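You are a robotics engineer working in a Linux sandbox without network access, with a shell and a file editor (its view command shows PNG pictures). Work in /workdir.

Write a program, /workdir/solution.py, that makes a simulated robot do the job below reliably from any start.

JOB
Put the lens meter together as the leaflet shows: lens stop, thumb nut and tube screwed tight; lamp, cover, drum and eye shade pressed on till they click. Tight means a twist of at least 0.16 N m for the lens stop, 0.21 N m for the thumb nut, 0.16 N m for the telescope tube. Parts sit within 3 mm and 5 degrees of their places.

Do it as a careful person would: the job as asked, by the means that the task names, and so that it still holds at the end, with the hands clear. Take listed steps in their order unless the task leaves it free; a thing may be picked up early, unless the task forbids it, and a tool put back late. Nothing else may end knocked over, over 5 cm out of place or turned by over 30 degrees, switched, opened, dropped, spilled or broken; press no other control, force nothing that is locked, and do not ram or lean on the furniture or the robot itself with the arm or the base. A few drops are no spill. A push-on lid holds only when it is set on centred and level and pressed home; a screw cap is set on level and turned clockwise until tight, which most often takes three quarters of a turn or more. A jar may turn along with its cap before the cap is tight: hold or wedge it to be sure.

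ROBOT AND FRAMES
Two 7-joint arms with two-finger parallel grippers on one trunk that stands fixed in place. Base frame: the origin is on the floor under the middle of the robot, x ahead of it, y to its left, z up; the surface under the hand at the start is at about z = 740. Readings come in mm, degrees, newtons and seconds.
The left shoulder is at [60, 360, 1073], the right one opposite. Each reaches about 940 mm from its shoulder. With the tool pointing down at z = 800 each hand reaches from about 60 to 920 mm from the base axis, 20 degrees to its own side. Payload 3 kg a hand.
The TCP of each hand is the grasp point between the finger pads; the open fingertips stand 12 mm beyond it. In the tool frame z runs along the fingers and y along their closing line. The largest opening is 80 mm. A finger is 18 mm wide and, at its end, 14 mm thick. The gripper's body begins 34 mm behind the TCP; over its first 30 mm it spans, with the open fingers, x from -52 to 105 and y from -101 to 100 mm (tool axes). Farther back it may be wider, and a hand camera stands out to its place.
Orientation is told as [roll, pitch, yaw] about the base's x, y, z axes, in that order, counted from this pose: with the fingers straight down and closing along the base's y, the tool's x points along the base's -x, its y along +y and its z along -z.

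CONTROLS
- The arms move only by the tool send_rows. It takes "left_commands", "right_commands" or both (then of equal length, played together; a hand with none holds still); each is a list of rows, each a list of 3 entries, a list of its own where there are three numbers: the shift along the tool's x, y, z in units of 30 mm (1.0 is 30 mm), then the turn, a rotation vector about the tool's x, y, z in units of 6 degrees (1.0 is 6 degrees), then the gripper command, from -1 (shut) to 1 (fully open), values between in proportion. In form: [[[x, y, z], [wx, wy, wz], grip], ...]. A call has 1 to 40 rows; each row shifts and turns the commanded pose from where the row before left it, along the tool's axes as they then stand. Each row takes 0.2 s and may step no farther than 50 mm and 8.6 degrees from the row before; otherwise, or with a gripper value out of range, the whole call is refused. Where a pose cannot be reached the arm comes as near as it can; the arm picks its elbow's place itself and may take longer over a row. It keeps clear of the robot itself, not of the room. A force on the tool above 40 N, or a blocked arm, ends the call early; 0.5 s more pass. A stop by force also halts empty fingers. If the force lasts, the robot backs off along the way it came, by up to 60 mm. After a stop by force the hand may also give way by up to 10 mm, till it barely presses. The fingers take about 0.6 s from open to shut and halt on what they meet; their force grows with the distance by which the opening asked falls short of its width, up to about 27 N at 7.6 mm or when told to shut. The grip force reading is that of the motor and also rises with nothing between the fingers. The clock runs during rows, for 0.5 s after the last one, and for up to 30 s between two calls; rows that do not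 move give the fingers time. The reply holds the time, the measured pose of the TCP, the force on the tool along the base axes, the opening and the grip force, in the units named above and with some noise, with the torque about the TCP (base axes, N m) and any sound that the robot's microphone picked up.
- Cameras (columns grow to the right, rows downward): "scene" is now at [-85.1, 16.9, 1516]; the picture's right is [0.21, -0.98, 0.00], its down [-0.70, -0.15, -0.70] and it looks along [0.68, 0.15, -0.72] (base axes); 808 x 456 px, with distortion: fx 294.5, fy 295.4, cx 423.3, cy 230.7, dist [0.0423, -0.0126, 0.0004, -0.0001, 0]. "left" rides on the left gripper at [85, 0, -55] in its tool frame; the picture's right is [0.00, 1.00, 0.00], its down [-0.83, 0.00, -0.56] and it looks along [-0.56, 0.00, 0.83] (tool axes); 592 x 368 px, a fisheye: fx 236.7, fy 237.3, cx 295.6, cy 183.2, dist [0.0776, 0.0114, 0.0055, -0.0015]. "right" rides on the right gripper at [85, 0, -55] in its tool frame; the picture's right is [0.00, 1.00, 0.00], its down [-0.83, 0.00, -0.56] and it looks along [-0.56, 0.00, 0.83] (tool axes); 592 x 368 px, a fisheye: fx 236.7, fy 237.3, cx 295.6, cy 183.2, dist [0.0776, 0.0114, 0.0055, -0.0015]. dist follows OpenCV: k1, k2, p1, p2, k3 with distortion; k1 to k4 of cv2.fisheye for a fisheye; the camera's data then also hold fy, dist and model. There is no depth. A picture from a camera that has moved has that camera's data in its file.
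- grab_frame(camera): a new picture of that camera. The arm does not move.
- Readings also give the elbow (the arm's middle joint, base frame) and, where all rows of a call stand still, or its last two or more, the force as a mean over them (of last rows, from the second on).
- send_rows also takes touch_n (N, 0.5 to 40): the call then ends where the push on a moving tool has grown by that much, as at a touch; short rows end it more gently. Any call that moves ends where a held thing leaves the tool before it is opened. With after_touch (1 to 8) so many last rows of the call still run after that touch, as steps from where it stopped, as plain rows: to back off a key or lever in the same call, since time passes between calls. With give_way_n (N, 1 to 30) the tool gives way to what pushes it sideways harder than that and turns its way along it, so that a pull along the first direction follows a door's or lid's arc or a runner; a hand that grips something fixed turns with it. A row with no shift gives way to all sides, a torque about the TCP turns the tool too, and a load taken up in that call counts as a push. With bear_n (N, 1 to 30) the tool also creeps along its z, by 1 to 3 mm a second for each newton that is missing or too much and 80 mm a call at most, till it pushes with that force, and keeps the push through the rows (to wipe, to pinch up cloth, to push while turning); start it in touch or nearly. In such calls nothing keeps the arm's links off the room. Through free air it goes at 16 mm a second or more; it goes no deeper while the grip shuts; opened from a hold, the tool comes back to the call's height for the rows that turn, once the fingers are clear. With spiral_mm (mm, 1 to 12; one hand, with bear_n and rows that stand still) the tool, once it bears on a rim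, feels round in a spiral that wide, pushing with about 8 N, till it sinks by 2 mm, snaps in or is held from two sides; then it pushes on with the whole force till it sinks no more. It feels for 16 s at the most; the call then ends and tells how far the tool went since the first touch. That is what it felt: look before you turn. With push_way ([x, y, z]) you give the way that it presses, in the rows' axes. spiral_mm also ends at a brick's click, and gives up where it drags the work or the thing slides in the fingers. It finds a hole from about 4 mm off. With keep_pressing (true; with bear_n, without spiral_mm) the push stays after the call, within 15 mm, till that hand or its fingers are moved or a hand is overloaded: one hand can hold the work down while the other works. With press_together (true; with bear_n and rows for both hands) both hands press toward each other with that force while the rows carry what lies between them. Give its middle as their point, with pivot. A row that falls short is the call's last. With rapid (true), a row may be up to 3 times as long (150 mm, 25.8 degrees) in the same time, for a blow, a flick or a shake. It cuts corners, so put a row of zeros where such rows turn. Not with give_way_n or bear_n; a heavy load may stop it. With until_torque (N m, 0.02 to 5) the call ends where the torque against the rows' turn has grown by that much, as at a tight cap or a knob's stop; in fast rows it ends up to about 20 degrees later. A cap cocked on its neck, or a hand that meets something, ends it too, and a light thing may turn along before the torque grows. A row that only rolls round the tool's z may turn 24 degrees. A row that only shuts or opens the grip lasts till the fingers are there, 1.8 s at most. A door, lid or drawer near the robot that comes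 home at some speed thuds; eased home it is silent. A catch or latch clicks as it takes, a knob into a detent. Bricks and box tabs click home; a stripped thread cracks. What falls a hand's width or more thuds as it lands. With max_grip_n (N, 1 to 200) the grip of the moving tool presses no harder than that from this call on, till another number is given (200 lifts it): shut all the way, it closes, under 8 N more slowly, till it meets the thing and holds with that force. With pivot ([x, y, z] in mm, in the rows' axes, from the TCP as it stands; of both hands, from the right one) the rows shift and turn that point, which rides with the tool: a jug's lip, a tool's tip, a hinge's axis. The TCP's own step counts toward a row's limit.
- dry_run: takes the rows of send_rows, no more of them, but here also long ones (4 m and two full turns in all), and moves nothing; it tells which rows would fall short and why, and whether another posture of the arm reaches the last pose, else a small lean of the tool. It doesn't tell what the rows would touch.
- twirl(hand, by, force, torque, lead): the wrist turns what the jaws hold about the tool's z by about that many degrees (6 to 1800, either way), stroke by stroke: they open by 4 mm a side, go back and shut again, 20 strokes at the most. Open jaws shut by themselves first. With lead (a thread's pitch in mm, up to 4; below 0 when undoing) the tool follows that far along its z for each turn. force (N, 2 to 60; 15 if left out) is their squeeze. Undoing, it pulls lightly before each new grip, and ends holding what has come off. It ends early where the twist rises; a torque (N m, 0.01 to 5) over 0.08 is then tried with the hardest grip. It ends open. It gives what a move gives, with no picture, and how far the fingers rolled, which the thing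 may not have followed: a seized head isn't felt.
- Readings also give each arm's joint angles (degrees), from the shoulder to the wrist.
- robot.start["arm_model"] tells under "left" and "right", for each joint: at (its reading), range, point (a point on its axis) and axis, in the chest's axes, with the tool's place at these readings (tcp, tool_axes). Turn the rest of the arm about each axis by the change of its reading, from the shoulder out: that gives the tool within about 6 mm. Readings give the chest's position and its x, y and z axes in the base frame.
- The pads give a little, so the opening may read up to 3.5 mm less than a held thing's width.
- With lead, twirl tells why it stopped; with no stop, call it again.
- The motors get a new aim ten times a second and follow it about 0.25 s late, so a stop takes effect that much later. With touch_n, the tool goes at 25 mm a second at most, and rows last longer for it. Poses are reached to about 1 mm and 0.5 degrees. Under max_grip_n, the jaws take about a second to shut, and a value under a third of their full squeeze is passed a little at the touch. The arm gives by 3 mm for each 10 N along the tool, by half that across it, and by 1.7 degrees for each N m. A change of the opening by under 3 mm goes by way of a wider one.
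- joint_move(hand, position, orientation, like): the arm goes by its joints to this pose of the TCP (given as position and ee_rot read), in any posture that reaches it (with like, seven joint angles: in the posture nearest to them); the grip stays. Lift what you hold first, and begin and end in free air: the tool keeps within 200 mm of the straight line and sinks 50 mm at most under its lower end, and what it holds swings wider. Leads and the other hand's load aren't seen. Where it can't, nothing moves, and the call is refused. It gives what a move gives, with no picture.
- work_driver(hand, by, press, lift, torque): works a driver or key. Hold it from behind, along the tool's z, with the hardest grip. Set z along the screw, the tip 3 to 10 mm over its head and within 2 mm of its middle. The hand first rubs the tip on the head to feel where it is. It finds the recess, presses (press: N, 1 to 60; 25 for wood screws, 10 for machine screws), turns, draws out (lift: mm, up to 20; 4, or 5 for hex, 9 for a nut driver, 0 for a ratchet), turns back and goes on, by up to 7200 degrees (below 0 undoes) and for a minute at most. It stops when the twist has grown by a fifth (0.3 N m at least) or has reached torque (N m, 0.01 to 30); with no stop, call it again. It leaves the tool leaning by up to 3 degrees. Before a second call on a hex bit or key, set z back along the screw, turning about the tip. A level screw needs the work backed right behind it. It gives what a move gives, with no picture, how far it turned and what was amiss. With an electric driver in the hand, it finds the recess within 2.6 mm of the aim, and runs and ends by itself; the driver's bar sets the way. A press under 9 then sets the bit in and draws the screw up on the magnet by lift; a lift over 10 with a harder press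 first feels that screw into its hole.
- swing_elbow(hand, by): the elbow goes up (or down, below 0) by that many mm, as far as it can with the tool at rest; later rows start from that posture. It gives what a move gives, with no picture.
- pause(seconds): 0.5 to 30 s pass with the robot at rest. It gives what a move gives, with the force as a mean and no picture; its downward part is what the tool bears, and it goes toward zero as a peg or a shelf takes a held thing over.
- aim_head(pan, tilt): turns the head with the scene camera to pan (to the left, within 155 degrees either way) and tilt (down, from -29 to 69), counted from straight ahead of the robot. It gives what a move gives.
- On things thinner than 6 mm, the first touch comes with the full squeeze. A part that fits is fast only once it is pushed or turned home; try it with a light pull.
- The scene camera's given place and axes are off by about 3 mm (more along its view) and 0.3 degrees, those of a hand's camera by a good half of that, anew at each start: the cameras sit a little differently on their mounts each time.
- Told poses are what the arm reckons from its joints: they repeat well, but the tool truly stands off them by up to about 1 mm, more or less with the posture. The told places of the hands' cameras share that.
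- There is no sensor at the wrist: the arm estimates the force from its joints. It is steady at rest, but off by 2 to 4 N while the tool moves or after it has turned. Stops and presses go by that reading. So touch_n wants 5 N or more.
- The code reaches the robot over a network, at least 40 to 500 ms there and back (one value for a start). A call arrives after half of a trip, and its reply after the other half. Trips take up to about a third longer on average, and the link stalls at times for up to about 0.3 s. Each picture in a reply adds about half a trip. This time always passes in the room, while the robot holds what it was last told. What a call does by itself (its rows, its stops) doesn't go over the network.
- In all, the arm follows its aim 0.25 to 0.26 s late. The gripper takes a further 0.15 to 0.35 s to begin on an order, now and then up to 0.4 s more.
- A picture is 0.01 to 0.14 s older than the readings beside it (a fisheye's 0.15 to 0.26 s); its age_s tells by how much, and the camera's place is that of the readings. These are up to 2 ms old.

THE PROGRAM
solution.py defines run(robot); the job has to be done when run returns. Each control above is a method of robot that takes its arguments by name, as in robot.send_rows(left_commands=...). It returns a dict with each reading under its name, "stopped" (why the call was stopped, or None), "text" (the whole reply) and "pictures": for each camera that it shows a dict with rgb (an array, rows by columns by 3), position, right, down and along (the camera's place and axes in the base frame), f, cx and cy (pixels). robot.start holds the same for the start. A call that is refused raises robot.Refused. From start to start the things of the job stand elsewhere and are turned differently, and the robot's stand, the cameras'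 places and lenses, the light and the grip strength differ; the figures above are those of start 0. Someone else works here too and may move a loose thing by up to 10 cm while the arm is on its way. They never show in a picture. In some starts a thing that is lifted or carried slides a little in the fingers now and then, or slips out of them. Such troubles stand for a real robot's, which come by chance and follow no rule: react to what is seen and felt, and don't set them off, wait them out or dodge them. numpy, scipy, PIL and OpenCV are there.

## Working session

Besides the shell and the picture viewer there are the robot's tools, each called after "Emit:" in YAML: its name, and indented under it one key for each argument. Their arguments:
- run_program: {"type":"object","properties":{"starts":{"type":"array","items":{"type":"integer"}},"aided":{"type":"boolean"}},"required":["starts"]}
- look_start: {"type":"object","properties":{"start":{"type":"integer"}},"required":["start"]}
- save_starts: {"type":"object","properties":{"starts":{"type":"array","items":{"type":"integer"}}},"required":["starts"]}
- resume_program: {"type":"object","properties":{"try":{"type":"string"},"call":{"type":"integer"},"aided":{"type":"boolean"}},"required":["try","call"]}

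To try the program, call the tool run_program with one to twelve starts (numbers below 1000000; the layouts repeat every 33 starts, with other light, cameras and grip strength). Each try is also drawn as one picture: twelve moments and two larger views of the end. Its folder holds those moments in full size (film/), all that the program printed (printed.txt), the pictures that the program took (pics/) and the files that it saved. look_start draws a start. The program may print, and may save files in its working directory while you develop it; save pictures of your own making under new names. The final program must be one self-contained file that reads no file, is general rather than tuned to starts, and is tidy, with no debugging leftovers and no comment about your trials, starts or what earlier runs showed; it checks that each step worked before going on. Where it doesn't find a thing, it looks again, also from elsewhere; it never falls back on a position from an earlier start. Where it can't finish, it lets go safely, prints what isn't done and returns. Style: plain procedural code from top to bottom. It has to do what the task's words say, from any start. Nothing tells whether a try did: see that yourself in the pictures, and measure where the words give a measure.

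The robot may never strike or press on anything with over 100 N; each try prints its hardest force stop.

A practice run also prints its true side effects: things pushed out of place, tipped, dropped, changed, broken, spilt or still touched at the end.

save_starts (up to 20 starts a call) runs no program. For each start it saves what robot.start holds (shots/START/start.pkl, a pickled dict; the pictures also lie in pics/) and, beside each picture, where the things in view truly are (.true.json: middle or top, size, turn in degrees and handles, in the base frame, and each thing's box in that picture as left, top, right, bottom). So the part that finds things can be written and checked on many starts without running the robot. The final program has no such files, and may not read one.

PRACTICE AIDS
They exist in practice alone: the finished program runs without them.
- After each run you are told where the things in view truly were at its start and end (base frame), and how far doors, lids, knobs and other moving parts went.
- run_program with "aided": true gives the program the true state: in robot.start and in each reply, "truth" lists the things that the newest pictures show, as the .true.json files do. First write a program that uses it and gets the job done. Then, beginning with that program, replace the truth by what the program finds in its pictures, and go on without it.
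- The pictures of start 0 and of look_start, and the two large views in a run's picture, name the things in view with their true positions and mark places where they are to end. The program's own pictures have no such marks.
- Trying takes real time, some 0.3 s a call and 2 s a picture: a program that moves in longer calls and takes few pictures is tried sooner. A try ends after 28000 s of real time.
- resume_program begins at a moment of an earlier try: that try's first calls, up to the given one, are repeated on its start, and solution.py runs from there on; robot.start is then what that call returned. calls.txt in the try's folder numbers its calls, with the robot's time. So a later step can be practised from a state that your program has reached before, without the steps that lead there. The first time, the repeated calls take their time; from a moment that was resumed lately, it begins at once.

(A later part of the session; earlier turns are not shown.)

```bash
cd /workdir && cat src/d_room.py src/e_move.py
```

```text
# ---------------------------------------------------------------- room for the hand

MARGINS = (1, 2, 4, 7, 11, 16)


def placed(solids, x, y, z):
    return [(s[0], s[1] + x, s[2] + y, s[3], s[4], s[5] + z, s[6] + z, s[7]) for s in solids]


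def meter():
    """The solids of the base and of all that sits on it."""
    return SHAPES["base"] + [s for kind, seat in NOW["fitted"] for s in placed(SHAPES[kind], *seat)]


def standing(but=None):
    """The meter and the loose parts, as a list of (solids, pose)."""
    loose = [(SHAPES[part["kind"]], part["pose"]) for part in NOW["loose"] if part is not but]
    return loose + ([(meter(), NOW["base"])] if NOW["base"] is not None else [])


def slices(solid):
    """A solid that narrows toward its top, cut into layers."""
    form, x, y, a, b, bottom, top, paint = solid
    if form != "cone" or a <= b:
        return [solid]
    radii, levels = np.linspace(a, b, 6), np.linspace(bottom, top, 6)
    return [(form, x, y, *radii[i:i + 2], *levels[i:i + 2], paint) for i in range(5)]


def relief(but=None):
    """Maps of how high things stand on the bench, widened by each of the margins."""
    layers = [carry(pose, creases([layer], max(1.0, layer[3] / 50))[:, :3])
              for solids, pose in [(FIXTURES, NOW["mat"]), *standing(but)]
              for solid in solids if not hollow(solid) for layer in slices(solid)]
    heights = np.zeros((1300, 2200), np.float32)
    for points in sorted(layers, key=lambda points: points[:, 2].max()):
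        hull = cv2.convexHull(np.int32(np.rint(points[:, 1::-1] + [1100, 0])))
        cv2.fillConvexPoly(heights, hull, points[:, 2].max())
    maps = []
    for growth in np.diff((0, *MARGINS)):
        heights = cv2.dilate(heights, cv2.getStructuringElement(cv2.MORPH_ELLIPSE, (2 * growth + 1,) * 2))
        maps.append(heights)
    return maps


def skin(solids, step):
    """Points all over the faces of boxes."""
    found = []
    for _, x, y, a, b, bottom, top, _ in solids:
        ends = (x - a / 2, x + a / 2), (y - b / 2, y + b / 2), (bottom, top)
        points = np.stack(np.meshgrid(*[np.linspace(*end, int(np.ptp(end) / step) + 2) for end in ends]), -1)
        outer = np.ones(points.shape[:3], bool)
        outer[1:-1, 1:-1, 1:-1] = False
        found.append(points[outer])
    return np.vstack(found)


def fingers(opening):
    return skin([("box", 0, side * (opening + thick) / 2, wide, thick, back, front, None) for side in (-1, 1)
                 for wide, thick, back, front in ((18, 14, 2, 12), (19, 18, -10, 2), (20, 22, -20, -10),
                                                  (21, 26.5, -34, -20))], 5)


def cells(points):
    return np.int32(points[..., 0] + 0.5).clip(0, 1299), np.int32(points[..., 1] + 1100.5).clip(0, 2199)


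def sunk(heights, poses, points):
    """For each pose, how far the points that ride with it reach down into a height map."""
    depths = []
    for some in np.array_split(np.float32(poses), len(poses) // 50 + 1):
        carried = (some[:, :3, :3] @ np.float32(points).T + some[:, :3, 3:]).swapaxes(1, 2)
        depths.append((heights[cells(carried)] - carried[..., 2]).max(1))
    return np.concatenate(depths)


def crowding(maps, poses, opening):
    """For each tool pose, a cost that grows as the hand nears things; infinite where it meets them."""
    body, tips = skin(HAND, 7), fingers(opening)
    cost = np.zeros(len(poses))
    near_tips = near_body = np.arange(len(poses))
    for heights, margin, tip_cost, body_cost in zip(maps[::-1], MARGINS[::-1], (0.05, 0.1, 0.4, 1.2, 3, np.inf),
                                                    (0.2, 0.4, 1, 3, 8, np.inf)):
        near_tips, near_body = [some[sunk(heights, poses[some], points) > -clear]
                                for some, points, clear in ((near_tips, tips, 1), (near_body, body, margin))]
        cost[near_tips] += tip_cost
        cost[near_body] += body_cost
    return cost


# ---------------------------------------------------------------- reach of the arms


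def yaw_of(poses):
    """The turn of a tool about the vertical, told by its closing line."""
    return np.degrees(np.arctan2(-poses[..., 0, 1], poses[..., 1, 1]))


def wrapped(angles):
    return (angles + 180) % 360 - 180


def side_of(hand):
    return 1 if hand == "left" else -1


def shoulder(hand):
    return carry(NOW["chest"], NOW["arms"][hand]["point"][0])


def bearing(hand, poses):
    away = poses[..., :3, 3] - shoulder(hand)
    return np.degrees(np.arctan2(away[..., 1], away[..., 0]))


def wound(hand, poses):
    """The yaw of tool poses, counted so that the wrist can turn straight from one to another."""
    middle_yaw = bearing(hand, poses) - 45 * side_of(hand)
    return middle_yaw + wrapped(yaw_of(poses) - middle_yaw)


def chain(hand, angles):
    """For rows of joint angles: the joints' points, their axes and the tool's pose."""
    arm = NOW["arms"][hand]
    pose, points, axes = np.tile(NOW["chest"], (len(angles), 1, 1)), [], []
    for change, point, axis in zip((angles - arm["at"]).T, arm["point"], arm["axis"]):
        points.append(pose[:, :3, :3] @ point + pose[:, :3, 3])
        axes.append(pose[:, :3, :3] @ axis)
        step = np.tile(np.eye(4), (len(angles), 1, 1))
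        step[:, :3, :3] = Rotation.from_rotvec(np.outer(change, axis), degrees=True).as_matrix()
        step[:, :3, 3] = point - step[:, :3, :3] @ point
        pose = pose @ step
    return np.stack(points, 1), np.stack(axes, 1), pose @ arm["tool"]


def postures(hand, poses):
    """Joint angles, elbow up, for tool poses, and whether each is reached."""
    limits, side = np.array(NOW["arms"][hand]["range"]).T, side_of(hand)
    angles = np.tile([0.0, 30, 0, 100, 0, 50, 0], (len(poses), 1))
    angles[:, 0] = -side * bearing(hand, poses)
    angles[:, 6] = side * (wound(hand, poses) - bearing(hand, poses))
    ease = np.array([1, 1, 0.35, 1, 1, 1, 1])
    for _ in range(14):
        points, axes, tools = chain(hand, angles)
        turns = Rotation.from_matrix(poses[:, :3, :3] @ tools[:, :3, :3].swapaxes(1, 2)).as_rotvec()
        error = np.c_[(poses - tools)[:, :3, 3] / 300, turns]
        slopes = np.dstack([np.cross(axes, tools[:, None, :3, 3] - points) / 300, axes]) * ease[:, None]
        step = slopes @ np.linalg.solve(slopes.swapaxes(1, 2) @ slopes + 1e-3 * np.eye(6), error[..., None])
        step = np.degrees(step[..., 0]) * ease
        angles = np.clip(angles + step / np.maximum(1, abs(step).max(1, keepdims=True) / 20), *limits)
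    return angles, abs(error).max(1) < 0.003


def strain(hand, maps, poses):
    """For each tool pose, a cost that grows near the arm's limits; infinite beyond them."""
    angles, reached = postures(hand, poses)
    low, high = np.array(NOW["arms"][hand]["range"]).T
    low[3] = 31
    spare = np.minimum(angles - low, high - angles)
    points = chain(hand, angles)[0]
    underside = 62 * unit(lattice(*[np.arange(-3, 4)] * 2, -2.5)).reshape(-1, 3)
    for share in (0, 0.2, 0.4, 0.6, 0.8):
        forearm = np.tile(np.eye(4), (len(poses), 1, 1))
        forearm[:, :3, 3] = points[:, 4] + share * (points[:, 3] - points[:, 4])
        reached &= sunk(maps[-1], forearm, underside) < -8
    cost = (np.maximum(0, 1 - spare / 25) ** 2).sum(1) * 3 + (angles[:, 4] / 70) ** 2 + abs(angles[:, 6]) / 300
    return np.where(reached & (spare.min(1) > 4), cost, np.inf)


def trouble(hand, maps, poses, opening):
    cost = crowding(maps, poses, opening)
    free = np.isfinite(cost)
    if free.any():
        cost[free] += strain(hand, maps, poses[free])
    return cost
# ---------------------------------------------------------------- moving

HANDS = ("left", "right")


class Setback(Exception):
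    """A step went otherwise than planned."""


def call(control, **arguments):
    reply = getattr(NOW["robot"], control)(**arguments)
    NOW["reading"] = reply
    NOW["heard"] += " " + str(reply.get("heard", ""))
    note_reply(control, arguments, reply)  #dbg
    return reply


def reading(hand, what):
    return np.array(NOW["reading"][f"{hand}_{what}"], float)


def tool(hand):
    pose = shift(*reading(hand, "position"))
    pose[:3, :3] = Rotation.from_euler("xyz", reading(hand, "ee_rot"), degrees=True).as_matrix()
    return pose @ DOWN


def look(hand):
    picture = NOW["robot"].grab_frame(camera=hand)["pictures"][hand]
    view = make_view(hand, picture, tool(hand), float(reading(hand, "gripper_width")))
    note_view(view)  #dbg
    return view


def way(start, end, shares, spin=0.0):
    """Poses at shares of the straight way between two; of the turn, spin goes about the vertical."""
    rest = turn_of(inverse(start) @ turn(z=-spin) @ end)
    poses = np.array([turn(z=spin * share) @ start @ turn(*rest * share) for share in shares])
    poses[:, :3, 3] = start[:3, 3] + np.outer(shares, (end - start)[:3, 3])
    return poses


def eased(start, end, spin=0.0):
    """A way, cut into rows, that starts and ends gently."""
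    distance = apart(start, end)[0]
    angle = np.hypot(spin, apart(start, turn(z=-spin) @ end)[1])
    count = int(np.ceil(max(distance / 30, angle / 5, 0.55 * np.sqrt(distance), 1)))
    return list(way(start, end, (1 - np.cos(np.pi * np.arange(1, count + 1) / count)) / 2, spin))


def rows_through(hand, poses):
    steps = [inverse(one) @ two for one, two in zip([NOW["aim"][hand], *poses], poses)]
    grip = float(np.clip(NOW["opening"][hand] / 40 - 1, -1, 1))
    return [[(step[:3, 3] / 30).tolist(), (turn_of(step) / 6).tolist(), grip] for step in steps]


def play(hand, poses, **options):
    """Send the tool through the poses, one a row; give why it stopped early, if it did."""
    for first in range(0, len(poses), 40):
        some = poses[first:first + 40]
        stopped = call("send_rows", **{f"{hand}_commands": rows_through(hand, some)}, **options)["stopped"]
        NOW["aim"][hand] = tool(hand) if stopped else some[-1]
        if stopped:
            return stopped
    return None


def follow(hand, poses):
    """Move through free air, where the measured pose also tells where the commanded one lies."""
    stopped = play(hand, poses + poses[-1:])
    distance, angle = apart(tool(hand), poses[-1])
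    note_miss(tool(hand), poses[-1])  #dbg
    NOW["aim"][hand] = way(NOW["aim"][hand], tool(hand), [0.2 if distance < 2 and angle < 1 else 1])[0]
    if stopped or distance > 8 or angle > 4:
        raise Setback(f"the {hand} hand did not get where it was sent")


def push(hand, depth, force, step=2.0):
    """Go straight down by up to depth, till the push has grown by the force; tell whether it did."""
    start, count = NOW["aim"][hand], int(abs(depth) / step) + 1
    stopped = play(hand, [shift(z=-depth * (i + 1) / count) @ start for i in range(count)], touch_n=force)
    if stopped and "line" in stopped:
        NOW["aim"][hand] = shift(z=tool(hand)[2, 3] - start[2, 3]) @ start
    return bool(stopped)


def glide(hand, pose):
    follow(hand, eased(NOW["aim"][hand], pose))


def rise(hand, height):
    glide(hand, shift(z=height) @ NOW["aim"][hand])


def set_fingers(hand, opening, **options):
    NOW["opening"][hand] = opening
    play(hand, [NOW["aim"][hand]] * 2, **options)


def falls_short(hand, poses):
    reply = NOW["robot"].dry_run(**{f"{hand}_commands": rows_through(hand, poses)})
    [note("  dry", v[:300]) for k, v in reply.items() if "short" in k]  #dbg
    return bool(reply.get(f"{hand} hand would fall short"))


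def travel(hand, goal, load=None):
    """Go up as far as needed, across and down to the goal; load are points of what the hand holds."""
    start, heights = NOW["aim"][hand], relief()[-1]
    spin = wound(hand, goal) - wound(hand, start)
    points = np.vstack([skin(HAND, 12), fingers(80), fingers(20)] + ([] if load is None else [load]))
    path = way(start, goal, np.linspace(0, 1, 50), spin)
    level = min((path[:, 2, 3] + sunk(heights, path, points)).max() + 18, 1100)
    over = [shift(z=max(0, level - pose[2, 3])) @ pose for pose in (start, goal)]
    if not falls_short(hand, [*way(*over, np.linspace(0, 1, 12), spin), goal]):
        follow(hand, eased(start, over[0]) + eased(*over, spin) + eased(over[1], goal))
        return
    over = [shift(z=max(0, 1060 - pose[2, 3])) @ pose for pose in (start, goal)]
    play(hand, eased(start, over[0]))
    turned = Rotation.from_matrix((over[1] @ DOWN)[:3, :3]).as_euler("xyz", degrees=True)
    try:
        call("joint_move", hand=hand, position=over[1][:3, 3].tolist(), orientation=turned.tolist(),
             like=postures(hand, goal[None])[0][0].tolist())
    except NOW["robot"].Refused as refusal:
        raise Setback(f"the {hand} arm finds no way there") from refusal
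    NOW["aim"][hand] = tool(hand)
    glide(hand, goal)


def park(hand):
    pose = shift(330, 470 * side_of(hand), 1060) @ DOWN
    if apart(NOW["aim"][hand], pose)[0] > 20:
        travel(hand, pose)


def take_turn(hand):
    """Get the other hand out of this one's way."""
    park(HANDS[hand == "left"])
```

```bash
cd /workdir && cat src/f_plan.py src/g_survey.py
```

```text
# ---------------------------------------------------------------- the leaflet's steps

# The part, its seat in the base's frame, and the height at which it first meets the meter.
STEPS = [
    ("lamp", (0, -7, 52), 65),
    ("battery", (-54, -69, 9), 43),
    ("battery", (-32, -69, 9), 43),
    ("wheel", (0, -7, 40), 77),
    ("cover", (-43, -69, 40), 59),
    ("drum", (-54, -11, 40), 51),
    ("stop", (0, -7, 53), 77),
    ("table", (0, 30, 88), 102),
    ("pad", (58, -42, 40), 45),
    ("arm", (58, 5, 72), 97),
    ("pin", (58, -23, 72), 84),
    ("pin", (58, -42, 72), 84),
    ("pin", (58, -61, 72), 84),
    ("bridge", (0, 71, 124.5), 167),
    ("nut", (0, 71, 150.5), 167),
    ("tube", (0, -7, 125), 134),
    ("eyepiece", (0, -7, 157), 170),
    ("shade", (0, -7, 183), 189),
]
PRESSED = {"lamp", "cover", "drum", "shade"}

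# The twist in N m that makes a thread tight, its length in turns, and its lead.
TWISTS = {"stop": 0.16, "nut": 0.21, "tube": 0.16}
TURNS = {"stop": 3, "nut": 4, "tube": 3}
LEAD = 2.0

# How far over its seat a part is let go: the wheel sinks by itself, a thread is yet to be turned.
LET_GO = {"wheel": 8, **{kind: turns * LEAD for kind, turns in TURNS.items()}}

# Where a part is held: x, y, least and greatest height, the closing line and the width there.
GRIPS = {
    "lamp": [(0, 0, 15, 24, "y", 16)],
    "battery": [(0, 0, 36, 48, "y", 14)],
    "wheel": [(0, 0, 3, 12, "y", 56)],
    "cover": [(x, 0, 7, 23, "y", 29) for x in (0, -18, 18)] + [(0, 0, 7, 23, "x", 53)],
    "drum": [(0, 0, 7, 20, "y", 33)],
    "stop": [(0, 0, 16, 29, "y", 33)],
    "table": [(x, 0, 3, 18, "y", 14) for x in (0, -25, 25, -45, 45, -48, 48)]
    + [(x, 0, 0, 18, "z", 18) for x in (0, -45, 45)],
    "pad": [(0, y, 6.6, 14, "x", 18) for y in (0, -10, 10)] + [(0, y, 2, 14, "x", 18) for y in (0, -21, 21)]
    + [(0, 0, low, 14, "y", 56) for low in (2, 6.6)],
    "arm": [(0, 0, 2.5, 20, "x", 20), (0, -30, 2.5, 12, "x", 16), (0, -64, 2.5, 12, "x", 16),
            (0, 0, 13.2, 20, "y", 20), (0, -30, 0, 12, "z", 12), (0, -64, 0, 12, "z", 12)],
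    "pin": [(0, 0, 13.5, 25.6, "y", 10)],
    "bridge": [(0, 0, 12, 26, "y", 42), (0, -5, 10, 26, "x", 72), (0, -38, 2, 10, "x", 32),
               (0, -78, 2, 10, "x", 40)],
    "tube": [(0, 0, 24, 45, "y", 32)],
    "nut": [(0, 0, 3, 15, "y", 29.5)],
    "eyepiece": [(0, 0, 15.5, 26, "y", 29.6)],
    "shade": [(0, 0, 2.5, 15, "y", 38)],
}
CLOSING = {"x": turn(z=90), "y": np.eye(4), "z": turn(x=90)}

# The hand leans about its closing line by these angles from any side of a part.
LEANS = (0, 8, 16, 24, 32, 41, 49, 58, 66, 74, 82)
SLANTS = list(itertools.product((-20, -13, -6, 0, 6, 13, 20), (-20, 0, 20)))

# ---------------------------------------------------------------- choosing grips


def spins(count):
    return np.array([turn(z=360 * i / count) for i in range(count)])


def upright(pose):
    return pose[2, 2] > 0.9


def like_poses(kind, pose):
    """The poses in which a part looks as it does in this one, with the same side up."""
    if abs(pose[2, 2]) < 0.9 or kind in ("arm", "bridge"):
        return pose[None]
    return pose @ spins(36 if kind in ROUND else 2)


def grip_cost(kind, grip, hold):
    """A cost that grows as the pads cover less of a hold; infinite if the hand meets the part elsewhere."""
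    x, y, low, high, _, width = hold
    across, along, deep = carry(inverse(grip), corners(kind)).T
    if np.any((deep < -31) | ((abs(across) < 10) & (abs(along) > width / 2 + 1) & (deep < 12.5))):
        return np.inf
    across, _, deep = carry(inverse(grip), np.linspace((x, y, low), (x, y, high), 40)).T
    covered = np.mean((abs(across) < 9) & (abs(deep - 2.5) < 9.5)) * (high - low)
    lever = np.linalg.norm(middle(kind)[:2] - [x, y])
    return np.inf if covered < 4 else max(0, 9 - covered) / 2 + lever / 20 + max(0, width - 56) / 8


def grips(kind, source, target, slants=((0, 0),)):
    """The ways to hold a part from above in two poses, as a table of columns.

    "grip" is the tool's pose in the part's frame. "onset" is the same before the fingers shut; it
    differs by a slant, a roll and a swivel, that the part gives in to as it is squeezed.
    """
    found, leans = [], np.add.outer((0, 90, 180, 270), LEANS).ravel()
    for hold, flip, lean in itertools.product(GRIPS[kind], (0, 180), leans):
        x, y, low, high, closing, width = hold
        centre = shift(x, y, (low + high) / 2)
        facing = CLOSING[closing] @ turn(z=flip) @ turn(y=lean) @ DOWN
        axes = np.array([(pose @ facing)[2, :3] for pose in (source, target)])
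        if abs(axes[:, 1]).max() > 0.15 or axes[:, 2].max() > -0.1:
            continue
        tilt = np.degrees(np.arccos(np.minimum(1, -axes[:, 2]))).mean()
        for roll, swivel in slants:
            grip = centre @ facing
            for pose, dip in ((source, (width / 2 + 18) * np.radians(abs(roll))), (target, 0)):
                up = pose[2, :3]
                floor = max((corners(kind) @ up).min() + 1.3 + dip, low if upright(pose) else -np.inf)
                grip = shift(*up * max(0, floor - (carry(grip, [(-9, 0, 12), (9, 0, 12)]) @ up).min())) @ grip
            up = source[2, :3]
            onset = centre @ turn(*up * swivel) @ turn(*np.cross(up, facing[:3, 1]) * roll) @ inverse(centre) @ grip
            cost = grip_cost(kind, grip, hold) + tilt / 13 + np.hypot(roll, swivel) / 4
            if cost < np.inf:
                found.append((grip, onset, width, cost))
    return dict(zip(("grip", "onset", "width", "cost"), map(np.array, zip(*found))))


def holds(maps, poses, tools, openings):
    """What it costs each hand to have each of the tool poses, given in a part's frame, at each pose of the part."""
    tools = poses.reshape(-1, 4, 4) @ tools[:, None]
    costs = np.zeros((len(HANDS), *tools.shape[:2]))
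    for opening in set(openings):
        some = np.broadcast_to((openings == opening)[:, None], tools.shape[:2])
        costs[:, some] = crowding(maps, tools[some], opening)
    free = np.isfinite(costs[0])
    if free.any():
        costs[:, free] += [strain(hand, maps, tools[free]) for hand in HANDS]
    return costs.reshape(*costs.shape[:2], *poses.shape[:2])


def cheapest(choices, costs, count):
    costs = costs.min((0, 2, 3)) + choices["cost"]
    kept = costs.argsort()[:np.clip(np.isfinite(costs).sum(), 1, count)]
    return {name: column[kept] for name, column in choices.items()}


def best_move(kind, maps, sources, targets, onward, slants=((0, 0),)):
    """The cheapest way to take a part from a source to a target, and what it costs from each source.

    Both are rows of like poses; onward is the cost that remains from each target, or None at the seat.
    """
    choices = grips(kind, sources[0, 0], targets[0, 0], slants)
    if not choices:
        return {"costs": np.full(len(sources), np.inf), "least": 0}
    if len(sources) == 1 < len(targets):
        choices = cheapest(choices, holds(maps, sources, choices["onset"], choices["width"] + 8), 16)
    if len(targets) == 1 < len(sources):
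        choices = cheapest(choices, holds(maps, targets, choices["grip"], choices["width"] + 6), 16)
    puts = holds(maps, targets, choices["grip"], choices["width"] + 6) + choices["cost"][:, None, None]
    if onward is not None:
        puts += onward[:, None]
    costs = holds(maps, sources, choices["onset"], choices["width"] + 8) + puts.min((2, 3), keepdims=True)
    costs[int(NOW["hand"] == "left")] += 0.3
    hand, grip, *source = np.unravel_index(costs.argmin(), costs.shape)
    return {"costs": costs.min((0, 1, 3)), "least": puts.min(), "hand": HANDS[hand], "seats": onward is None,
            "from": sources[tuple(source)], "to": targets.reshape(-1, 4, 4)[puts[hand, grip].argmin()],
            **{name: column[grip] for name, column in choices.items()}}


def free_spots(kind, maps, xs, count):
    """The roomiest places for a part on the lines of the mat with these x."""
    spots = carry(NOW["mat"], lattice(xs, np.arange(-330, 331, 15))).reshape(-1, 3)
    room, tall = [cv2.distanceTransform(np.uint8(maps[0] <= TABLE_Z + height), cv2.DIST_L2, 3)[cells(spots)]
                  for height in (1, 60)]
    room -= np.linalg.norm(corners(kind) - middle(kind), axis=1).max()
    merit = np.minimum(room, 60) / 20 + np.minimum(tall, 150) / 40 - np.where(room < 8, np.inf, 0)
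    for hand in HANDS:
        reach = np.linalg.norm(spots - shoulder(hand), axis=1)
        merit -= np.clip(reach - 720, 0, 150) / 100 + np.maximum(520 - reach, 0) / 50
    found = []
    while len(found) < count and np.isfinite(merit.max()):
        found.append(spots[merit.argmax()])
        merit[np.linalg.norm(spots - found[-1], axis=1) < 130] = -np.inf
    return found


def stations(kind, pose, maps):
    """Where a part may be set down on its way, upright first: for each rest, rows of like poses."""
    standing_up, *lying = rests(kind)
    spots, wanted = free_spots(kind, maps, np.arange(-110, 130, 15), 3), [standing_up]
    if not upright(pose):
        spots = spots[:2] + free_spots(kind, maps, [-136], 2)
        if not grips(kind, pose, standing_up):
            wanted += [rest for rest in lying if grips(kind, rest, standing_up) and grips(kind, rest, pose)]
        wanted.append(max(lying, key=lambda rest: rest[2, :3] @ pose[2, :3]))
    for rest in wanted if spots else []:
        rest = shift(*-carry(rest, middle(kind))[:2]) @ rest
        yaws = spins(36)[:36 // len(like_poses(kind, rest)):2]
        yield np.array([like_poses(kind, shift(*spot) @ yaw @ rest) for spot in spots for yaw in yaws])


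def cost_of(move):
    return move["costs"][0]


def plan(part, seat):
    """The best move of a part: to its seat, or to a rest from where it gets there. None if there is none."""
    kind, maps = part["kind"], relief(but=part)
    here = like_poses(kind, part["pose"])[None]
    goals = [(like_poses(kind, NOW["base"] @ shift(*seat) @ shift(z=LET_GO.get(kind, 0)))[None], None)]
    best = best_move(kind, maps, here, *goals[0])
    if not cost_of(best) < min(best["least"] + 5, 25):
        for there in stations(kind, part["pose"], maps):
            goals.append((there, 3 + np.min([best_move(kind, maps, there, *goal)["costs"] for goal in goals], 0)))
            best = min(best, best_move(kind, maps, here, *goals[-1]), key=cost_of)
    if cost_of(best) > 20:
        best = min([best] + [best_move(kind, maps, here, *goal, SLANTS) for goal in (goals[0], goals[-1])], key=cost_of)
    return best if cost_of(best) < np.inf else None
# ---------------------------------------------------------------- looking over the bench


def wake(robot):
    """Note how the robot stands; give the views that it starts with."""
    start = robot.start
    chest = shift(*start["chest position"])
    chest[:3, :3] = np.array(start["chest axes"]).T
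    NOW.update(robot=robot, reading=start, chest=chest, creases={}, cast={}, hand=None, base=None,
               loose=[], fitted=[], heard="", opening={hand: 80 for hand in HANDS})
    NOW["aim"] = {hand: tool(hand) for hand in HANDS}
    NOW["arms"] = {hand: dict(start["arm_model"][hand], tool=inverse(chest) @ tool(hand)) for hand in HANDS}
    views = [make_view(name, picture, NOW["aim"].get(name, chest), 80) for name, picture in start["pictures"].items()]
    NOW["mount"] = {view["name"]: inverse(view["tool"]) @ told_pose(view) for view in views}
    return views


def overview(spots):
    """Pictures from high over spots of the mat, taken from left to right."""
    views = []
    for i, spot in enumerate(spots):
        pose = shift(*carry(NOW["mat"], (*spot, 250))) @ DOWN
        hand = "left" if i == 0 or (pose[1, 3] > 0 and i < len(spots) - 1) else "right"
        take_turn(hand)
        travel(hand, pose)
        views.append(look(hand))
    return views


def overlap(kind, pose, other):
    """Whether a thing at the pose would stand in another's place."""
    hulls = [cv2.convexHull(np.float32(carry(at, corners(what))[:, :2]))
             for what, at in ((kind, pose), (other["kind"], other["pose"]))]
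    return cv2.intersectConvexConvex(*hulls)[0] > 0.3 * min(cv2.contourArea(hull) for hull in hulls)


def survey(views):
    NOW["mat"] = find_mat(views)
    NOW["leaflet"] = NOW["mat"] @ shift(150, -170) @ turn(y=-64)
    views = overview([(-85, 270), (40, 200), (-85, 0), (40, -200), (-85, -290)])
    learn_cast(views)
    for hand in HANDS:
        calibrate([view for view in views if view["name"] == hand])
    NOW["mat"] = fit(SHAPES["mat"], NOW["mat"], views, [20, 20, 0, 0, 0, 3], (8, 5, 3, 2))[0]
    NOW["base"] = candidates(views, "base", [shift(z=TABLE_Z)], [])[0][1]
    screens = standing()
    tries = [NOW["mat"] @ shift(170 + x, -170 + y) @ turn(z=yaw) @ turn(y=-61)
             for x in (-16, 16) for y in (-16, 16) for yaw in (-2, 0, 2)]
    sheet = best_match(views, "leaflet", tries, screens, 15)[1]
    NOW["leaflet"] = fit(SHAPES["leaflet"], sheet, views, [10, 10, 0, 0, 3, 3], (4, 3, 2), screens=screens)[0]
    wanted = [kind for kind, _, _ in STEPS]
    found = [(score, kind, pose) for kind in set(wanted)
             for score, pose in candidates(views, kind, [shift(z=TABLE_Z)], screens)]
    for score, kind, pose in sorted(found, key=lambda entry: -entry[0]):
        if score > 0.4 and kind in wanted and not any(overlap(kind, pose, other) for other in NOW["loose"]):
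            wanted.remove(kind)
            NOW["loose"].append({"kind": kind, "pose": pose})
            note("found", kind, round(score, 2), pose[:2, 3])  #dbg
    note("missing", wanted)  #dbg
```

```bash
cd /workdir && cat src/h_job.py dev/debug.py dev/build.py dev/env.py
```

```text
# ---------------------------------------------------------------- picking up


def pick(part, route):
    """Take hold of a part; give its pose in the tool frame."""
    hand, kind, width = route["hand"], part["kind"], route["width"]
    grip, screens = inverse(part["pose"]) @ route["pick"], standing(but=part)
    free_yaw = 0 if kind in ROUND else 5
    take_turn(hand)
    NOW["opening"][hand] = 80
    travel(hand, shift(z=100) @ route["pick"])
    views = [look(hand)]
    centre = carry(part["pose"], middle(kind))
    tries = [spun(part["pose"], centre, yaw) for yaw in ([0] if kind in ROUND else (-4, -2, 0, 2, 4))]
    score, pose = best_match(views, kind, tries, screens, 6)
    pose, share = fit(SHAPES[kind], pose, views, [3, 3, 0, 0, 0, free_yaw], (3, 2, 1.5), screens=screens)
    note("  above", round(score, 2), round(share, 2), (pose - part["pose"])[:3, 3])  #dbg
    show(views[-1], kind + " above", [(SHAPES[kind], pose)])  #dbg
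    if score < 0.45:
        found = candidates(views, kind, [shift(z=TABLE_Z)], screens)
        note("  moved?", [(round(s, 2), p[:2, 3]) for s, p in found])  #dbg
        part["pose"] = found[0][1]
        raise Setback(f"the {kind} is not where it was")
    NOW["opening"][hand] = min(80, width + 10)
    top = carry(pose, corners(kind))[:, 2].max()
    glide(hand, shift(z=top + 18 - (pose @ grip)[2, 3]) @ pose @ grip)
    views.append(look(hand))
    new, share = fit(SHAPES[kind], pose, views, [3, 3, 0.05, 0, 0, free_yaw], (4, 3, 2, 1.5), screens=screens)
    note("  near", round(share, 2), (inverse(tool(hand)) @ (new - pose))[:3, 3], "z", new[2, 3].round(2))  #dbg
    pose = new
    show(views[-1], kind + " near", [(SHAPES[kind], pose)])  #dbg
    glide(hand, pose @ grip)
    set_fingers(hand, 0)
    off = inverse(tool(hand)) @ pose @ grip
    note("  width", reading(hand, "gripper_width"), "off", off[:3, 3], turn_of(off))  #dbg
    NOW["loose"] = [other for other in NOW["loose"] if other is not part]
    return shift(off[0, 3], 0, off[2, 3]) @ turn(y=turn_of(off)[1]) @ inverse(route["grip"])


def in_hand(view, kind, held):
    at = view["tool"]
    ray = unit(carry(held, middle(kind)) - NOW["mount"][view["name"]][:3, 3])
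    frame = at @ turn(y=np.degrees(np.arctan2(ray[0], ray[2])))
    swing = 0 if kind in ROUND else 0.5
    pose, share = fit(SHAPES[kind], at @ held, [view], [2, 0.3, 0.05, 0, swing, 0], (5, 3, 2, 1.5, 1.5), frame=frame)
    change = inverse(at) @ pose @ inverse(held)  #dbg
    note("  in hand", round(share, 2), change[:3, 3], turn_of(change))  #dbg
    return inverse(at) @ pose


# ---------------------------------------------------------------- putting in place


def sight_base(view, screens, frame, reaches):
    level = shift(*NOW["base"][:3, 3]) @ turn(z=yaw_of(NOW["base"]))
    pose, share = fit(meter(), level, [view], [3, 3, 1, 0.1, 0.1, 2], reaches, frame=frame, screens=screens)
    change = inverse(frame) @ pose @ inverse(level) @ frame  #dbg
    note("  base", round(share, 2), change[:3, 3], turn_of(change))  #dbg
    NOW["base"] = frame @ shift(*carry(inverse(frame) @ pose @ inverse(level), frame[:3, 3])) \
        @ turn(z=wrapped(yaw_of(pose) - yaw_of(level))) @ inverse(frame) @ level
    return share


def twist(hand, count):
    """The torque about the vertical, as a mean of so many readings."""
    torques = [reading(hand, "wrist_torque")[2]]
    for _ in range(count - 1):
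        call("pause", seconds=0.5)
        torques.append(reading(hand, "wrist_torque")[2])
    return np.mean(torques)


def screw(hand, kind, width, axis):
    middle_pose = NOW["aim"][hand]
    yaws = np.arange(-90, 91, 5)
    poses = np.array([spun(middle_pose, axis, yaw) for yaw in yaws])
    costs = trouble(hand, relief(), shift(z=-4) @ poses, width + 8)
    blocked = yaws[(costs > max(6, costs[abs(yaws) <= 25].max())) | (abs(yaws) == 90)]
    low, high = blocked[blocked < 0].max() + 5, blocked[blocked > 0].min() - 5
    note("  strokes", low, high)  #dbg
    first = 0
    for stroke in range(24):
        level = shift(z=tool(hand)[2, 3] - middle_pose[2, 3]) @ middle_pose
        if stroke:
            follow(hand, [spun(level, axis, yaw) for yaw in np.linspace(low, high, int((high - low) / 7.5) + 2)[1:]])
            first = high
        set_fingers(hand, 0, max_grip_n=15)
        yaws = np.linspace(first, low, int((first - low) / 7.5) + 2)[1:]
        play(hand, [shift(z=-1.5 - (first - yaw) / 120) @ spun(level, axis, yaw) for yaw in yaws])
        wound_up = twist(hand, 1)
        w, f = reading(hand, "gripper_width"), reading(hand, "wrist_force")  #dbg
        set_fingers(hand, width + 8, max_grip_n=200)
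        felt = wound_up - twist(hand, 1)
        note("   stroke", stroke, round(felt, 2), round(tool(hand)[2, 3] - NOW["base"][2, 3], 1), w, f - reading(hand, "wrist_force"), [(t["yaw"], t["foot_top_z"][0]) for t in NOW["reading"].get("truth", []) if kind in t["name"]])  #dbg
        if felt > TWISTS[kind] + 0.03:
            return


def clicked():
    return NOW["heard"].rfind("snap") > NOW["heard"].rfind("pop")


def put(kind, seat, entry, route, held):
    hand = route["hand"]
    seated = shift(*seat) @ turn(z=yaw_of(inverse(NOW["base"]) @ route["put"] @ inverse(route["grip"])))

    def goal(height):
        return shift(z=height) @ NOW["base"] @ seated @ inverse(held)

    def gap():
        return tool(hand)[2, 3] - goal(0)[2, 3]

    clear = entry - seat[2]
    travel(hand, goal(clear + 12), carry(held, corners(kind)))
    view = look(hand)
    held = in_hand(view, kind, held)
    sight_base(view, [(SHAPES[kind], view["tool"] @ held)], NOW["base"] @ shift(*seat[:2], entry), (6, 4, 3, 2, 1.5))
    show(view, kind + " hover", [(meter(), NOW["base"]), (SHAPES[kind], view["tool"] @ held)])  #dbg
    glide(hand, goal(clear + 2.5))
    NOW["heard"] = ""
    push(hand, gap() - LET_SINK.get(kind, -4), 7)
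    note("  down", (tool(hand) - goal(0))[:3, 3])  #dbg
    down = (tool(hand)[:3, :3].T @ [0, 0, -1]).tolist()
    for _ in range(2):
        if gap() > (min(clear - 2, 15) if kind in TWISTS else 2.2 + LET_SINK.get(kind, 0)):
            play(hand, [NOW["aim"][hand]] * 5, bear_n=8, spiral_mm=3, push_way=down)
            note("  spiral", (tool(hand) - goal(0))[:3, 3])  #dbg
    if kind in PRESSED and not clicked():
        push(hand, 10, 18, 1.5)
        note("  press", (tool(hand) - goal(0))[:3, 3])  #dbg
    view = look(hand)  #dbg
    show(view, kind + " in", [(SHAPES[kind], NOW["base"] @ seated)])  #dbg
    if kind in TWISTS:
        screw(hand, kind, route["width"], carry(NOW["base"], seat))
    else:
        set_fingers(hand, route["width"] + 6)
    rise(hand, 40)
    view = look(hand)
    pose, share = fit(SHAPES[kind], NOW["base"] @ seated, [view], [0, 0, 5, 0, 0, 0], (6, 4, 3, 2), screens=[(meter(), NOW["base"])])
    NOW["fitted"].append((kind, seat))
    note("  seated", round(share, 2), (inverse(NOW["base"]) @ pose)[:3, 3])  #dbg
    show(view, kind + " done", [(SHAPES[kind], pose)])  #dbg


def set_down(kind, route, held):
    hand = route["hand"]
    pose = route["put"] @ inverse(route["grip"])
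    travel(hand, shift(z=10) @ pose @ inverse(held), carry(held, corners(kind)))
    held = in_hand(look(hand), kind, held)
    glide(hand, shift(z=0.3) @ pose @ inverse(held))
    set_fingers(hand, route["width"] + 10)
    NOW["loose"].insert(0, {"kind": kind, "pose": pose})
    rise(hand, 40)


def steps(last=99):
    for kind, seat, entry in STEPS[len(NOW["fitted"]):last]:
        checkpoint(kind)  #dbg
        for _ in range(4):
            part = [part for part in NOW["loose"] if part["kind"] == kind][0]
            route = plan(part, seat)
            NOW["hand"] = route["hand"]
            note_route(kind, route)  #dbg
            try:
                held = pick(part, route)
                if route["seats"]:
                    put(kind, seat, entry, route, held)
                    break
                set_down(kind, route, held)
            except Setback as setback:
                note("SETBACK", setback)  #dbg
                if not any(other is part for other in NOW["loose"]):
                    look(route["hand"])
                    set_fingers(route["hand"], 80)
                    rise(route["hand"], 60)
                    look(route["hand"])
                    NOW["fitted"].append((kind, seat))
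                    break
    checkpoint("end")  #dbg


def run(robot):
    if not resumed(robot):  #dbg
        survey(wake(robot))
    steps()


# ================= dev only =================
import pickle as _pk, sys as _sys, time as _time, traceback as _tb, os as _os, glob as _glob
np.set_printoptions(precision=2, suppress=True, linewidth=200)
DEV = {"n": 0, "views": [], "k": 0}
def note(*a):
    print(*a, file=DEV["log"], flush=True); print(*a, file=DEV["full"], flush=True)
_STD = ('stops so far','stopped','text','clock','pictures','truth','chest position','chest axes','head pan, tilt')
def note_reply(control, arguments, r):
    h = "left" if "left_commands" in arguments else "right" if "right_commands" in arguments else arguments.get("hand", NOW.get("hand") or "left")
    a = {k: (len(v) if k.endswith("commands") else np.round(v, 2).tolist() if not isinstance(v, (str, bool)) else v) for k, v in arguments.items()}
    extra = {k: v for k, v in r.items() if k not in _STD and not k.startswith(("left_", "right_", "stopped")) and "joints allow" not in k}
    print(f"      #{DEV['n']} {r['clock']} {control[:6]} {a} p{r[h+'_position']} r{r[h+'_ee_rot']} F{r[h+'_wrist_force']} T{r[h+'_wrist_torque']} w{r[h+'_gripper_width']} g{r[h+'_grip_force']} q{np.round(r[h+'_joint angles']).astype(int).tolist()}", r["stopped"] or "", extra or "", file=DEV["full"], flush=True)
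    if extra or r["stopped"]: print(f"    #{DEV['n']}", (r["stopped"] or "").split("): ")[-1].replace("the force on the tool changed by as much as was asked", "touch").replace("the commanded pose now lies on the row's line, as far along as the tool got", "line"), extra or "", file=DEV["log"], flush=True)
def note_miss(a, b): print("        miss", (a - b)[:3, 3], turn_of(a @ inverse(b)), file=DEV["full"], flush=True)
def note_view(view):
    view["n"] = DEV["n"]
    DEV["views"].append(dict({k: v for k, v in view.items() if k != "rgb"}, rgb=cv2.imencode(".png", np.uint8(view["rgb"]), [cv2.IMWRITE_PNG_COMPRESSION, 1])[1]))
    with open("views.bin", "ab") as f: _pk.dump(DEV["views"][-1], f)
    DEV["views"][-1] = None
def show(view, tag, items):
    uv = np.vstack([outline(view, s, T, [own_hand(view)] + [o for o in items if o[1] is not T])[1] for s, T in items] + [np.zeros((0, 2))])
    last = outline(view, *items[-1], [])[1]
    DEV.setdefault("shows", []).append((view["n"], tag, uv, last, items))
def note_route(kind, p):
    if p["cost"] < np.inf:
        note(f"{kind} #{DEV['n']} t={NOW['reading']['clock']} {p['hand']} pitch {np.degrees(np.arcsin(-p['grip'][2,0])):.0f} yaw {yaw_of(p['pick']):.0f}->{yaw_of(p['put']):.0f} costs", np.array(p["parts"]), "" if p["seats"] else "VIA %s" % p["put"][:2, 3])
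    else: note(kind, "NO ROUTE")
def checkpoint(tag, **more):
    _pk.dump(({k: v for k, v in NOW.items() if k not in ("robot", "creases")}, more), open(f"ck_{DEV['n']}.pkl", "wb"))
    print("checkpoint", tag, DEV["n"], file=DEV["full"], flush=True)
def resumed(robot):
    if robot.start["clock"] < 0.5: return False
    state, DEV["more"] = _pk.loads(RESUME)
    NOW.update(state, robot=robot, creases={}); DEV["n"] = RESUME_N
    for k, v in NOW.pop("camera fix", {}).items(): NOW["mount"][k] = NOW["mount"].get(k, v) @ v
    return True
class _Count:
    def __init__(self, robot): self._r = robot
    def __getattr__(self, k):
        v = getattr(self._r, k)
        if k in ("start", "Refused"): return v
        def f(**kw):
            DEV["n"] += 1
            return v(**kw)
        return f
_run = run
def run(robot):
    DEV["log"] = open("log.txt", "w"); DEV["full"] = open("full.txt", "w"); t = _time.time()
    try: _run(_Count(robot))
    except Exception: note(_tb.format_exc()); print("CRASH")
    note("END real", round(_time.time() - t), "cpu", round(_time.process_time()), "clock", NOW["reading"]["clock"], "calls", DEV["n"], "pics", len(DEV["views"]))
    _pk.dump((DEV["views"], DEV.get("shows", []), {k: v for k, v in NOW.items() if k not in ("robot", "creases")}), open("views.pkl", "wb"))
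"""build.py [final] | [resume RUN N] [+extra.py]"""
import glob, sys, re
a=[x for x in sys.argv[1:] if not x.startswith('+')]; extra=[x[1:] for x in sys.argv[1:] if x.startswith('+')]
src='\n\n'.join(open(f).read() for f in sorted(glob.glob('/workdir/src/[a-z]_*.py')))
if a[:1]==['final']:
    out=[];ded=None
    for l in src.split('\n'):
        ind=len(l)-len(l.lstrip())
        if ded is not None and l.strip() and ind<=ded: ded=None
        if l.endswith('#dbg'):
            if l.strip().startswith('if not resumed'): ded=ind
            continue
        out.append(l[4:] if ded is not None else l)
    src='\n'.join(out)
else:
    for e in extra: src+='\n\n'+open('/workdir/dev/'+e).read()
    src+=open('/workdir/dev/debug.py').read()
    if a[:1]==['resume']:
        src+=f"\nRESUME_N={a[2]}\nRESUME="+repr(open(glob.glob(f'/workdir/runs/{a[1]}*/ck_{a[2]}.pkl')[0],'rb').read())+'\n'
compile(src,'solution.py','exec'); open('/workdir/solution.py','w').write(src); print(len(src.split('\n')),'lines')
import glob, pickle, json, sys, os, time
for _f in sorted(glob.glob('/workdir/src/[a-z]_*.py')): exec(compile(open(_f).read(), _f, 'exec'))
np.set_printoptions(precision=2, suppress=True, linewidth=170)
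def grid(ims, n):
    h=max(i.shape[0] for i in ims); w=max(i.shape[1] for i in ims)
    ims=[cv2.copyMakeBorder(np.ascontiguousarray(i),0,h-i.shape[0],0,w-i.shape[1],cv2.BORDER_CONSTANT) for i in ims]
    while len(ims)%n: ims.append(np.zeros_like(ims[0]))
    return np.vstack([np.hstack(ims[i:i+n]) for i in range(0,len(ims),n)])
def lab(im,t):
    im=np.ascontiguousarray(im); cv2.putText(im,str(t),(3,14),0,0.45,(0,0,0),3); cv2.putText(im,str(t),(3,14),0,0.45,(0,255,255),1); return im
def rd(r,h):
    T=shift(*r[h+'_position']); T[:3,:3]=Rotation.from_euler('xyz',r[h+'_ee_rot'],degrees=True).as_matrix(); return T@DOWN
KIND={'meter base':'base','battery':'battery','axis wheel':'wheel','marker pad':'pad','lens table':'table','marker arm':'arm','marker pin':'pin','telescope bridge':'bridge','eyepiece':'eyepiece','battery cover':'cover','target lamp':'lamp','lens stop':'stop','power drum':'drum','thumb nut':'nut'}
def true_pose(t):
    k=KIND[t['name']]
    return k, shift(t['centre'][0],t['centre'][1],t['foot_top_z'][0])@turn(z=t['yaw'])@shift(0,{'arm':33,'bridge':38.5}.get(k,0))
def truths(s):
    th={(t['name'],tuple(t['centre'])):t for f in glob.glob(f'/workdir/shots/{s%33}/pics/*.true.json') for t in json.load(open(f))['things']}
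    return [true_pose(t) for t in th.values()]
def init(s):
    import types
    d=pickle.load(open(f'/workdir/shots/{s}/start.pkl','rb')); NOW.clear()
    return d,wake(types.SimpleNamespace(start=d))
def load8(s):
    def T(p,R):
        M=shift(*p); M[:3,:3]=R; return M
    return [dict(make_view(h,p,T(*q) if q else NOW['chest'],w),tag=t) for t,h,p,q,_,w in pickle.load(open(f'/workdir/runs/008_start{s}/pics.pkl','rb'))]
def draw(view,items,size=None,pad=8,screens=None,z=2):
    uvs=[outline(view,s,T,[own_hand(view)] if screens is None else screens)[1] for s,T in items]
    uv=np.vstack(uvs+[np.zeros((0,2))]); lo=np.zeros(2,int); hi=np.array(view['rgb'].shape[1::-1])
    if size and len(uv):
        lo=np.maximum(uv.min(0)-pad,0).astype(int); hi=(uv.max(0)+pad).astype(int)
    if size: z=size/max(hi-lo)
    im=cv2.resize(np.uint8(view['rgb'])[lo[1]:hi[1],lo[0]:hi[0],::-1],None,fx=z,fy=z,interpolation=cv2.INTER_CUBIC)
    for u in (uv-lo+0.5)*z-0.5: cv2.circle(im,tuple((u*16).astype(int)),9,(255,0,255),-1,cv2.LINE_AA,4)
    return np.ascontiguousarray(im[::-1,::-1])
S8=(0,1,2,4,6,9,11,31)
def note(*a,**k): pass
note_reply=note_view=note_miss=show=note
def world(s):
    "room from start pictures + truth"
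    d,vs=init(s); NOW['mat']=pickle.load(open('/workdir/tmp/rooms.pkl','rb'))[s][0]
    NOW['reading']=d; NOW['chest']=shift(*d['chest position']); NOW['arms']={h:dict(d['arm_model'][h],tool=inverse(NOW['chest'])@tool(h)) for h in HANDS}
    tr=truths(s); NOW['base']=[T for k,T in tr if k=='base'][0]; NOW['loose']=[dict(kind=k,pose=T) for k,T in tr if k!='base']; NOW['fitted']=[]; NOW['hand']='left'
class Views(dict):
    def __getitem__(self,n):
        v=dict.__getitem__(self,n); return dict(v,rgb=np.float32(cv2.imdecode(v['rgb'],1)))
def load(run):
    d=glob.glob(f'/workdir/runs/{run}')[0]; V=Views(); f=open(d+'/views.bin','rb')
    try:
        while 1: v=pickle.load(f); V[v['n']]=v
    except EOFError: pass
    _,S,N=pickle.load(open(d+'/views.pkl','rb')); NOW.clear(); NOW.update(N,creases={}); return V,S
def state(run,n):
    d=glob.glob(f'/workdir/runs/{run}')[0]; k=max(m for m in [int(f.split('_')[-1][:-4]) for f in glob.glob(d+'/ck_*')] if m<=n)
    NOW.update(pickle.load(open(f'{d}/ck_{k}.pkl','rb'))[0])
```

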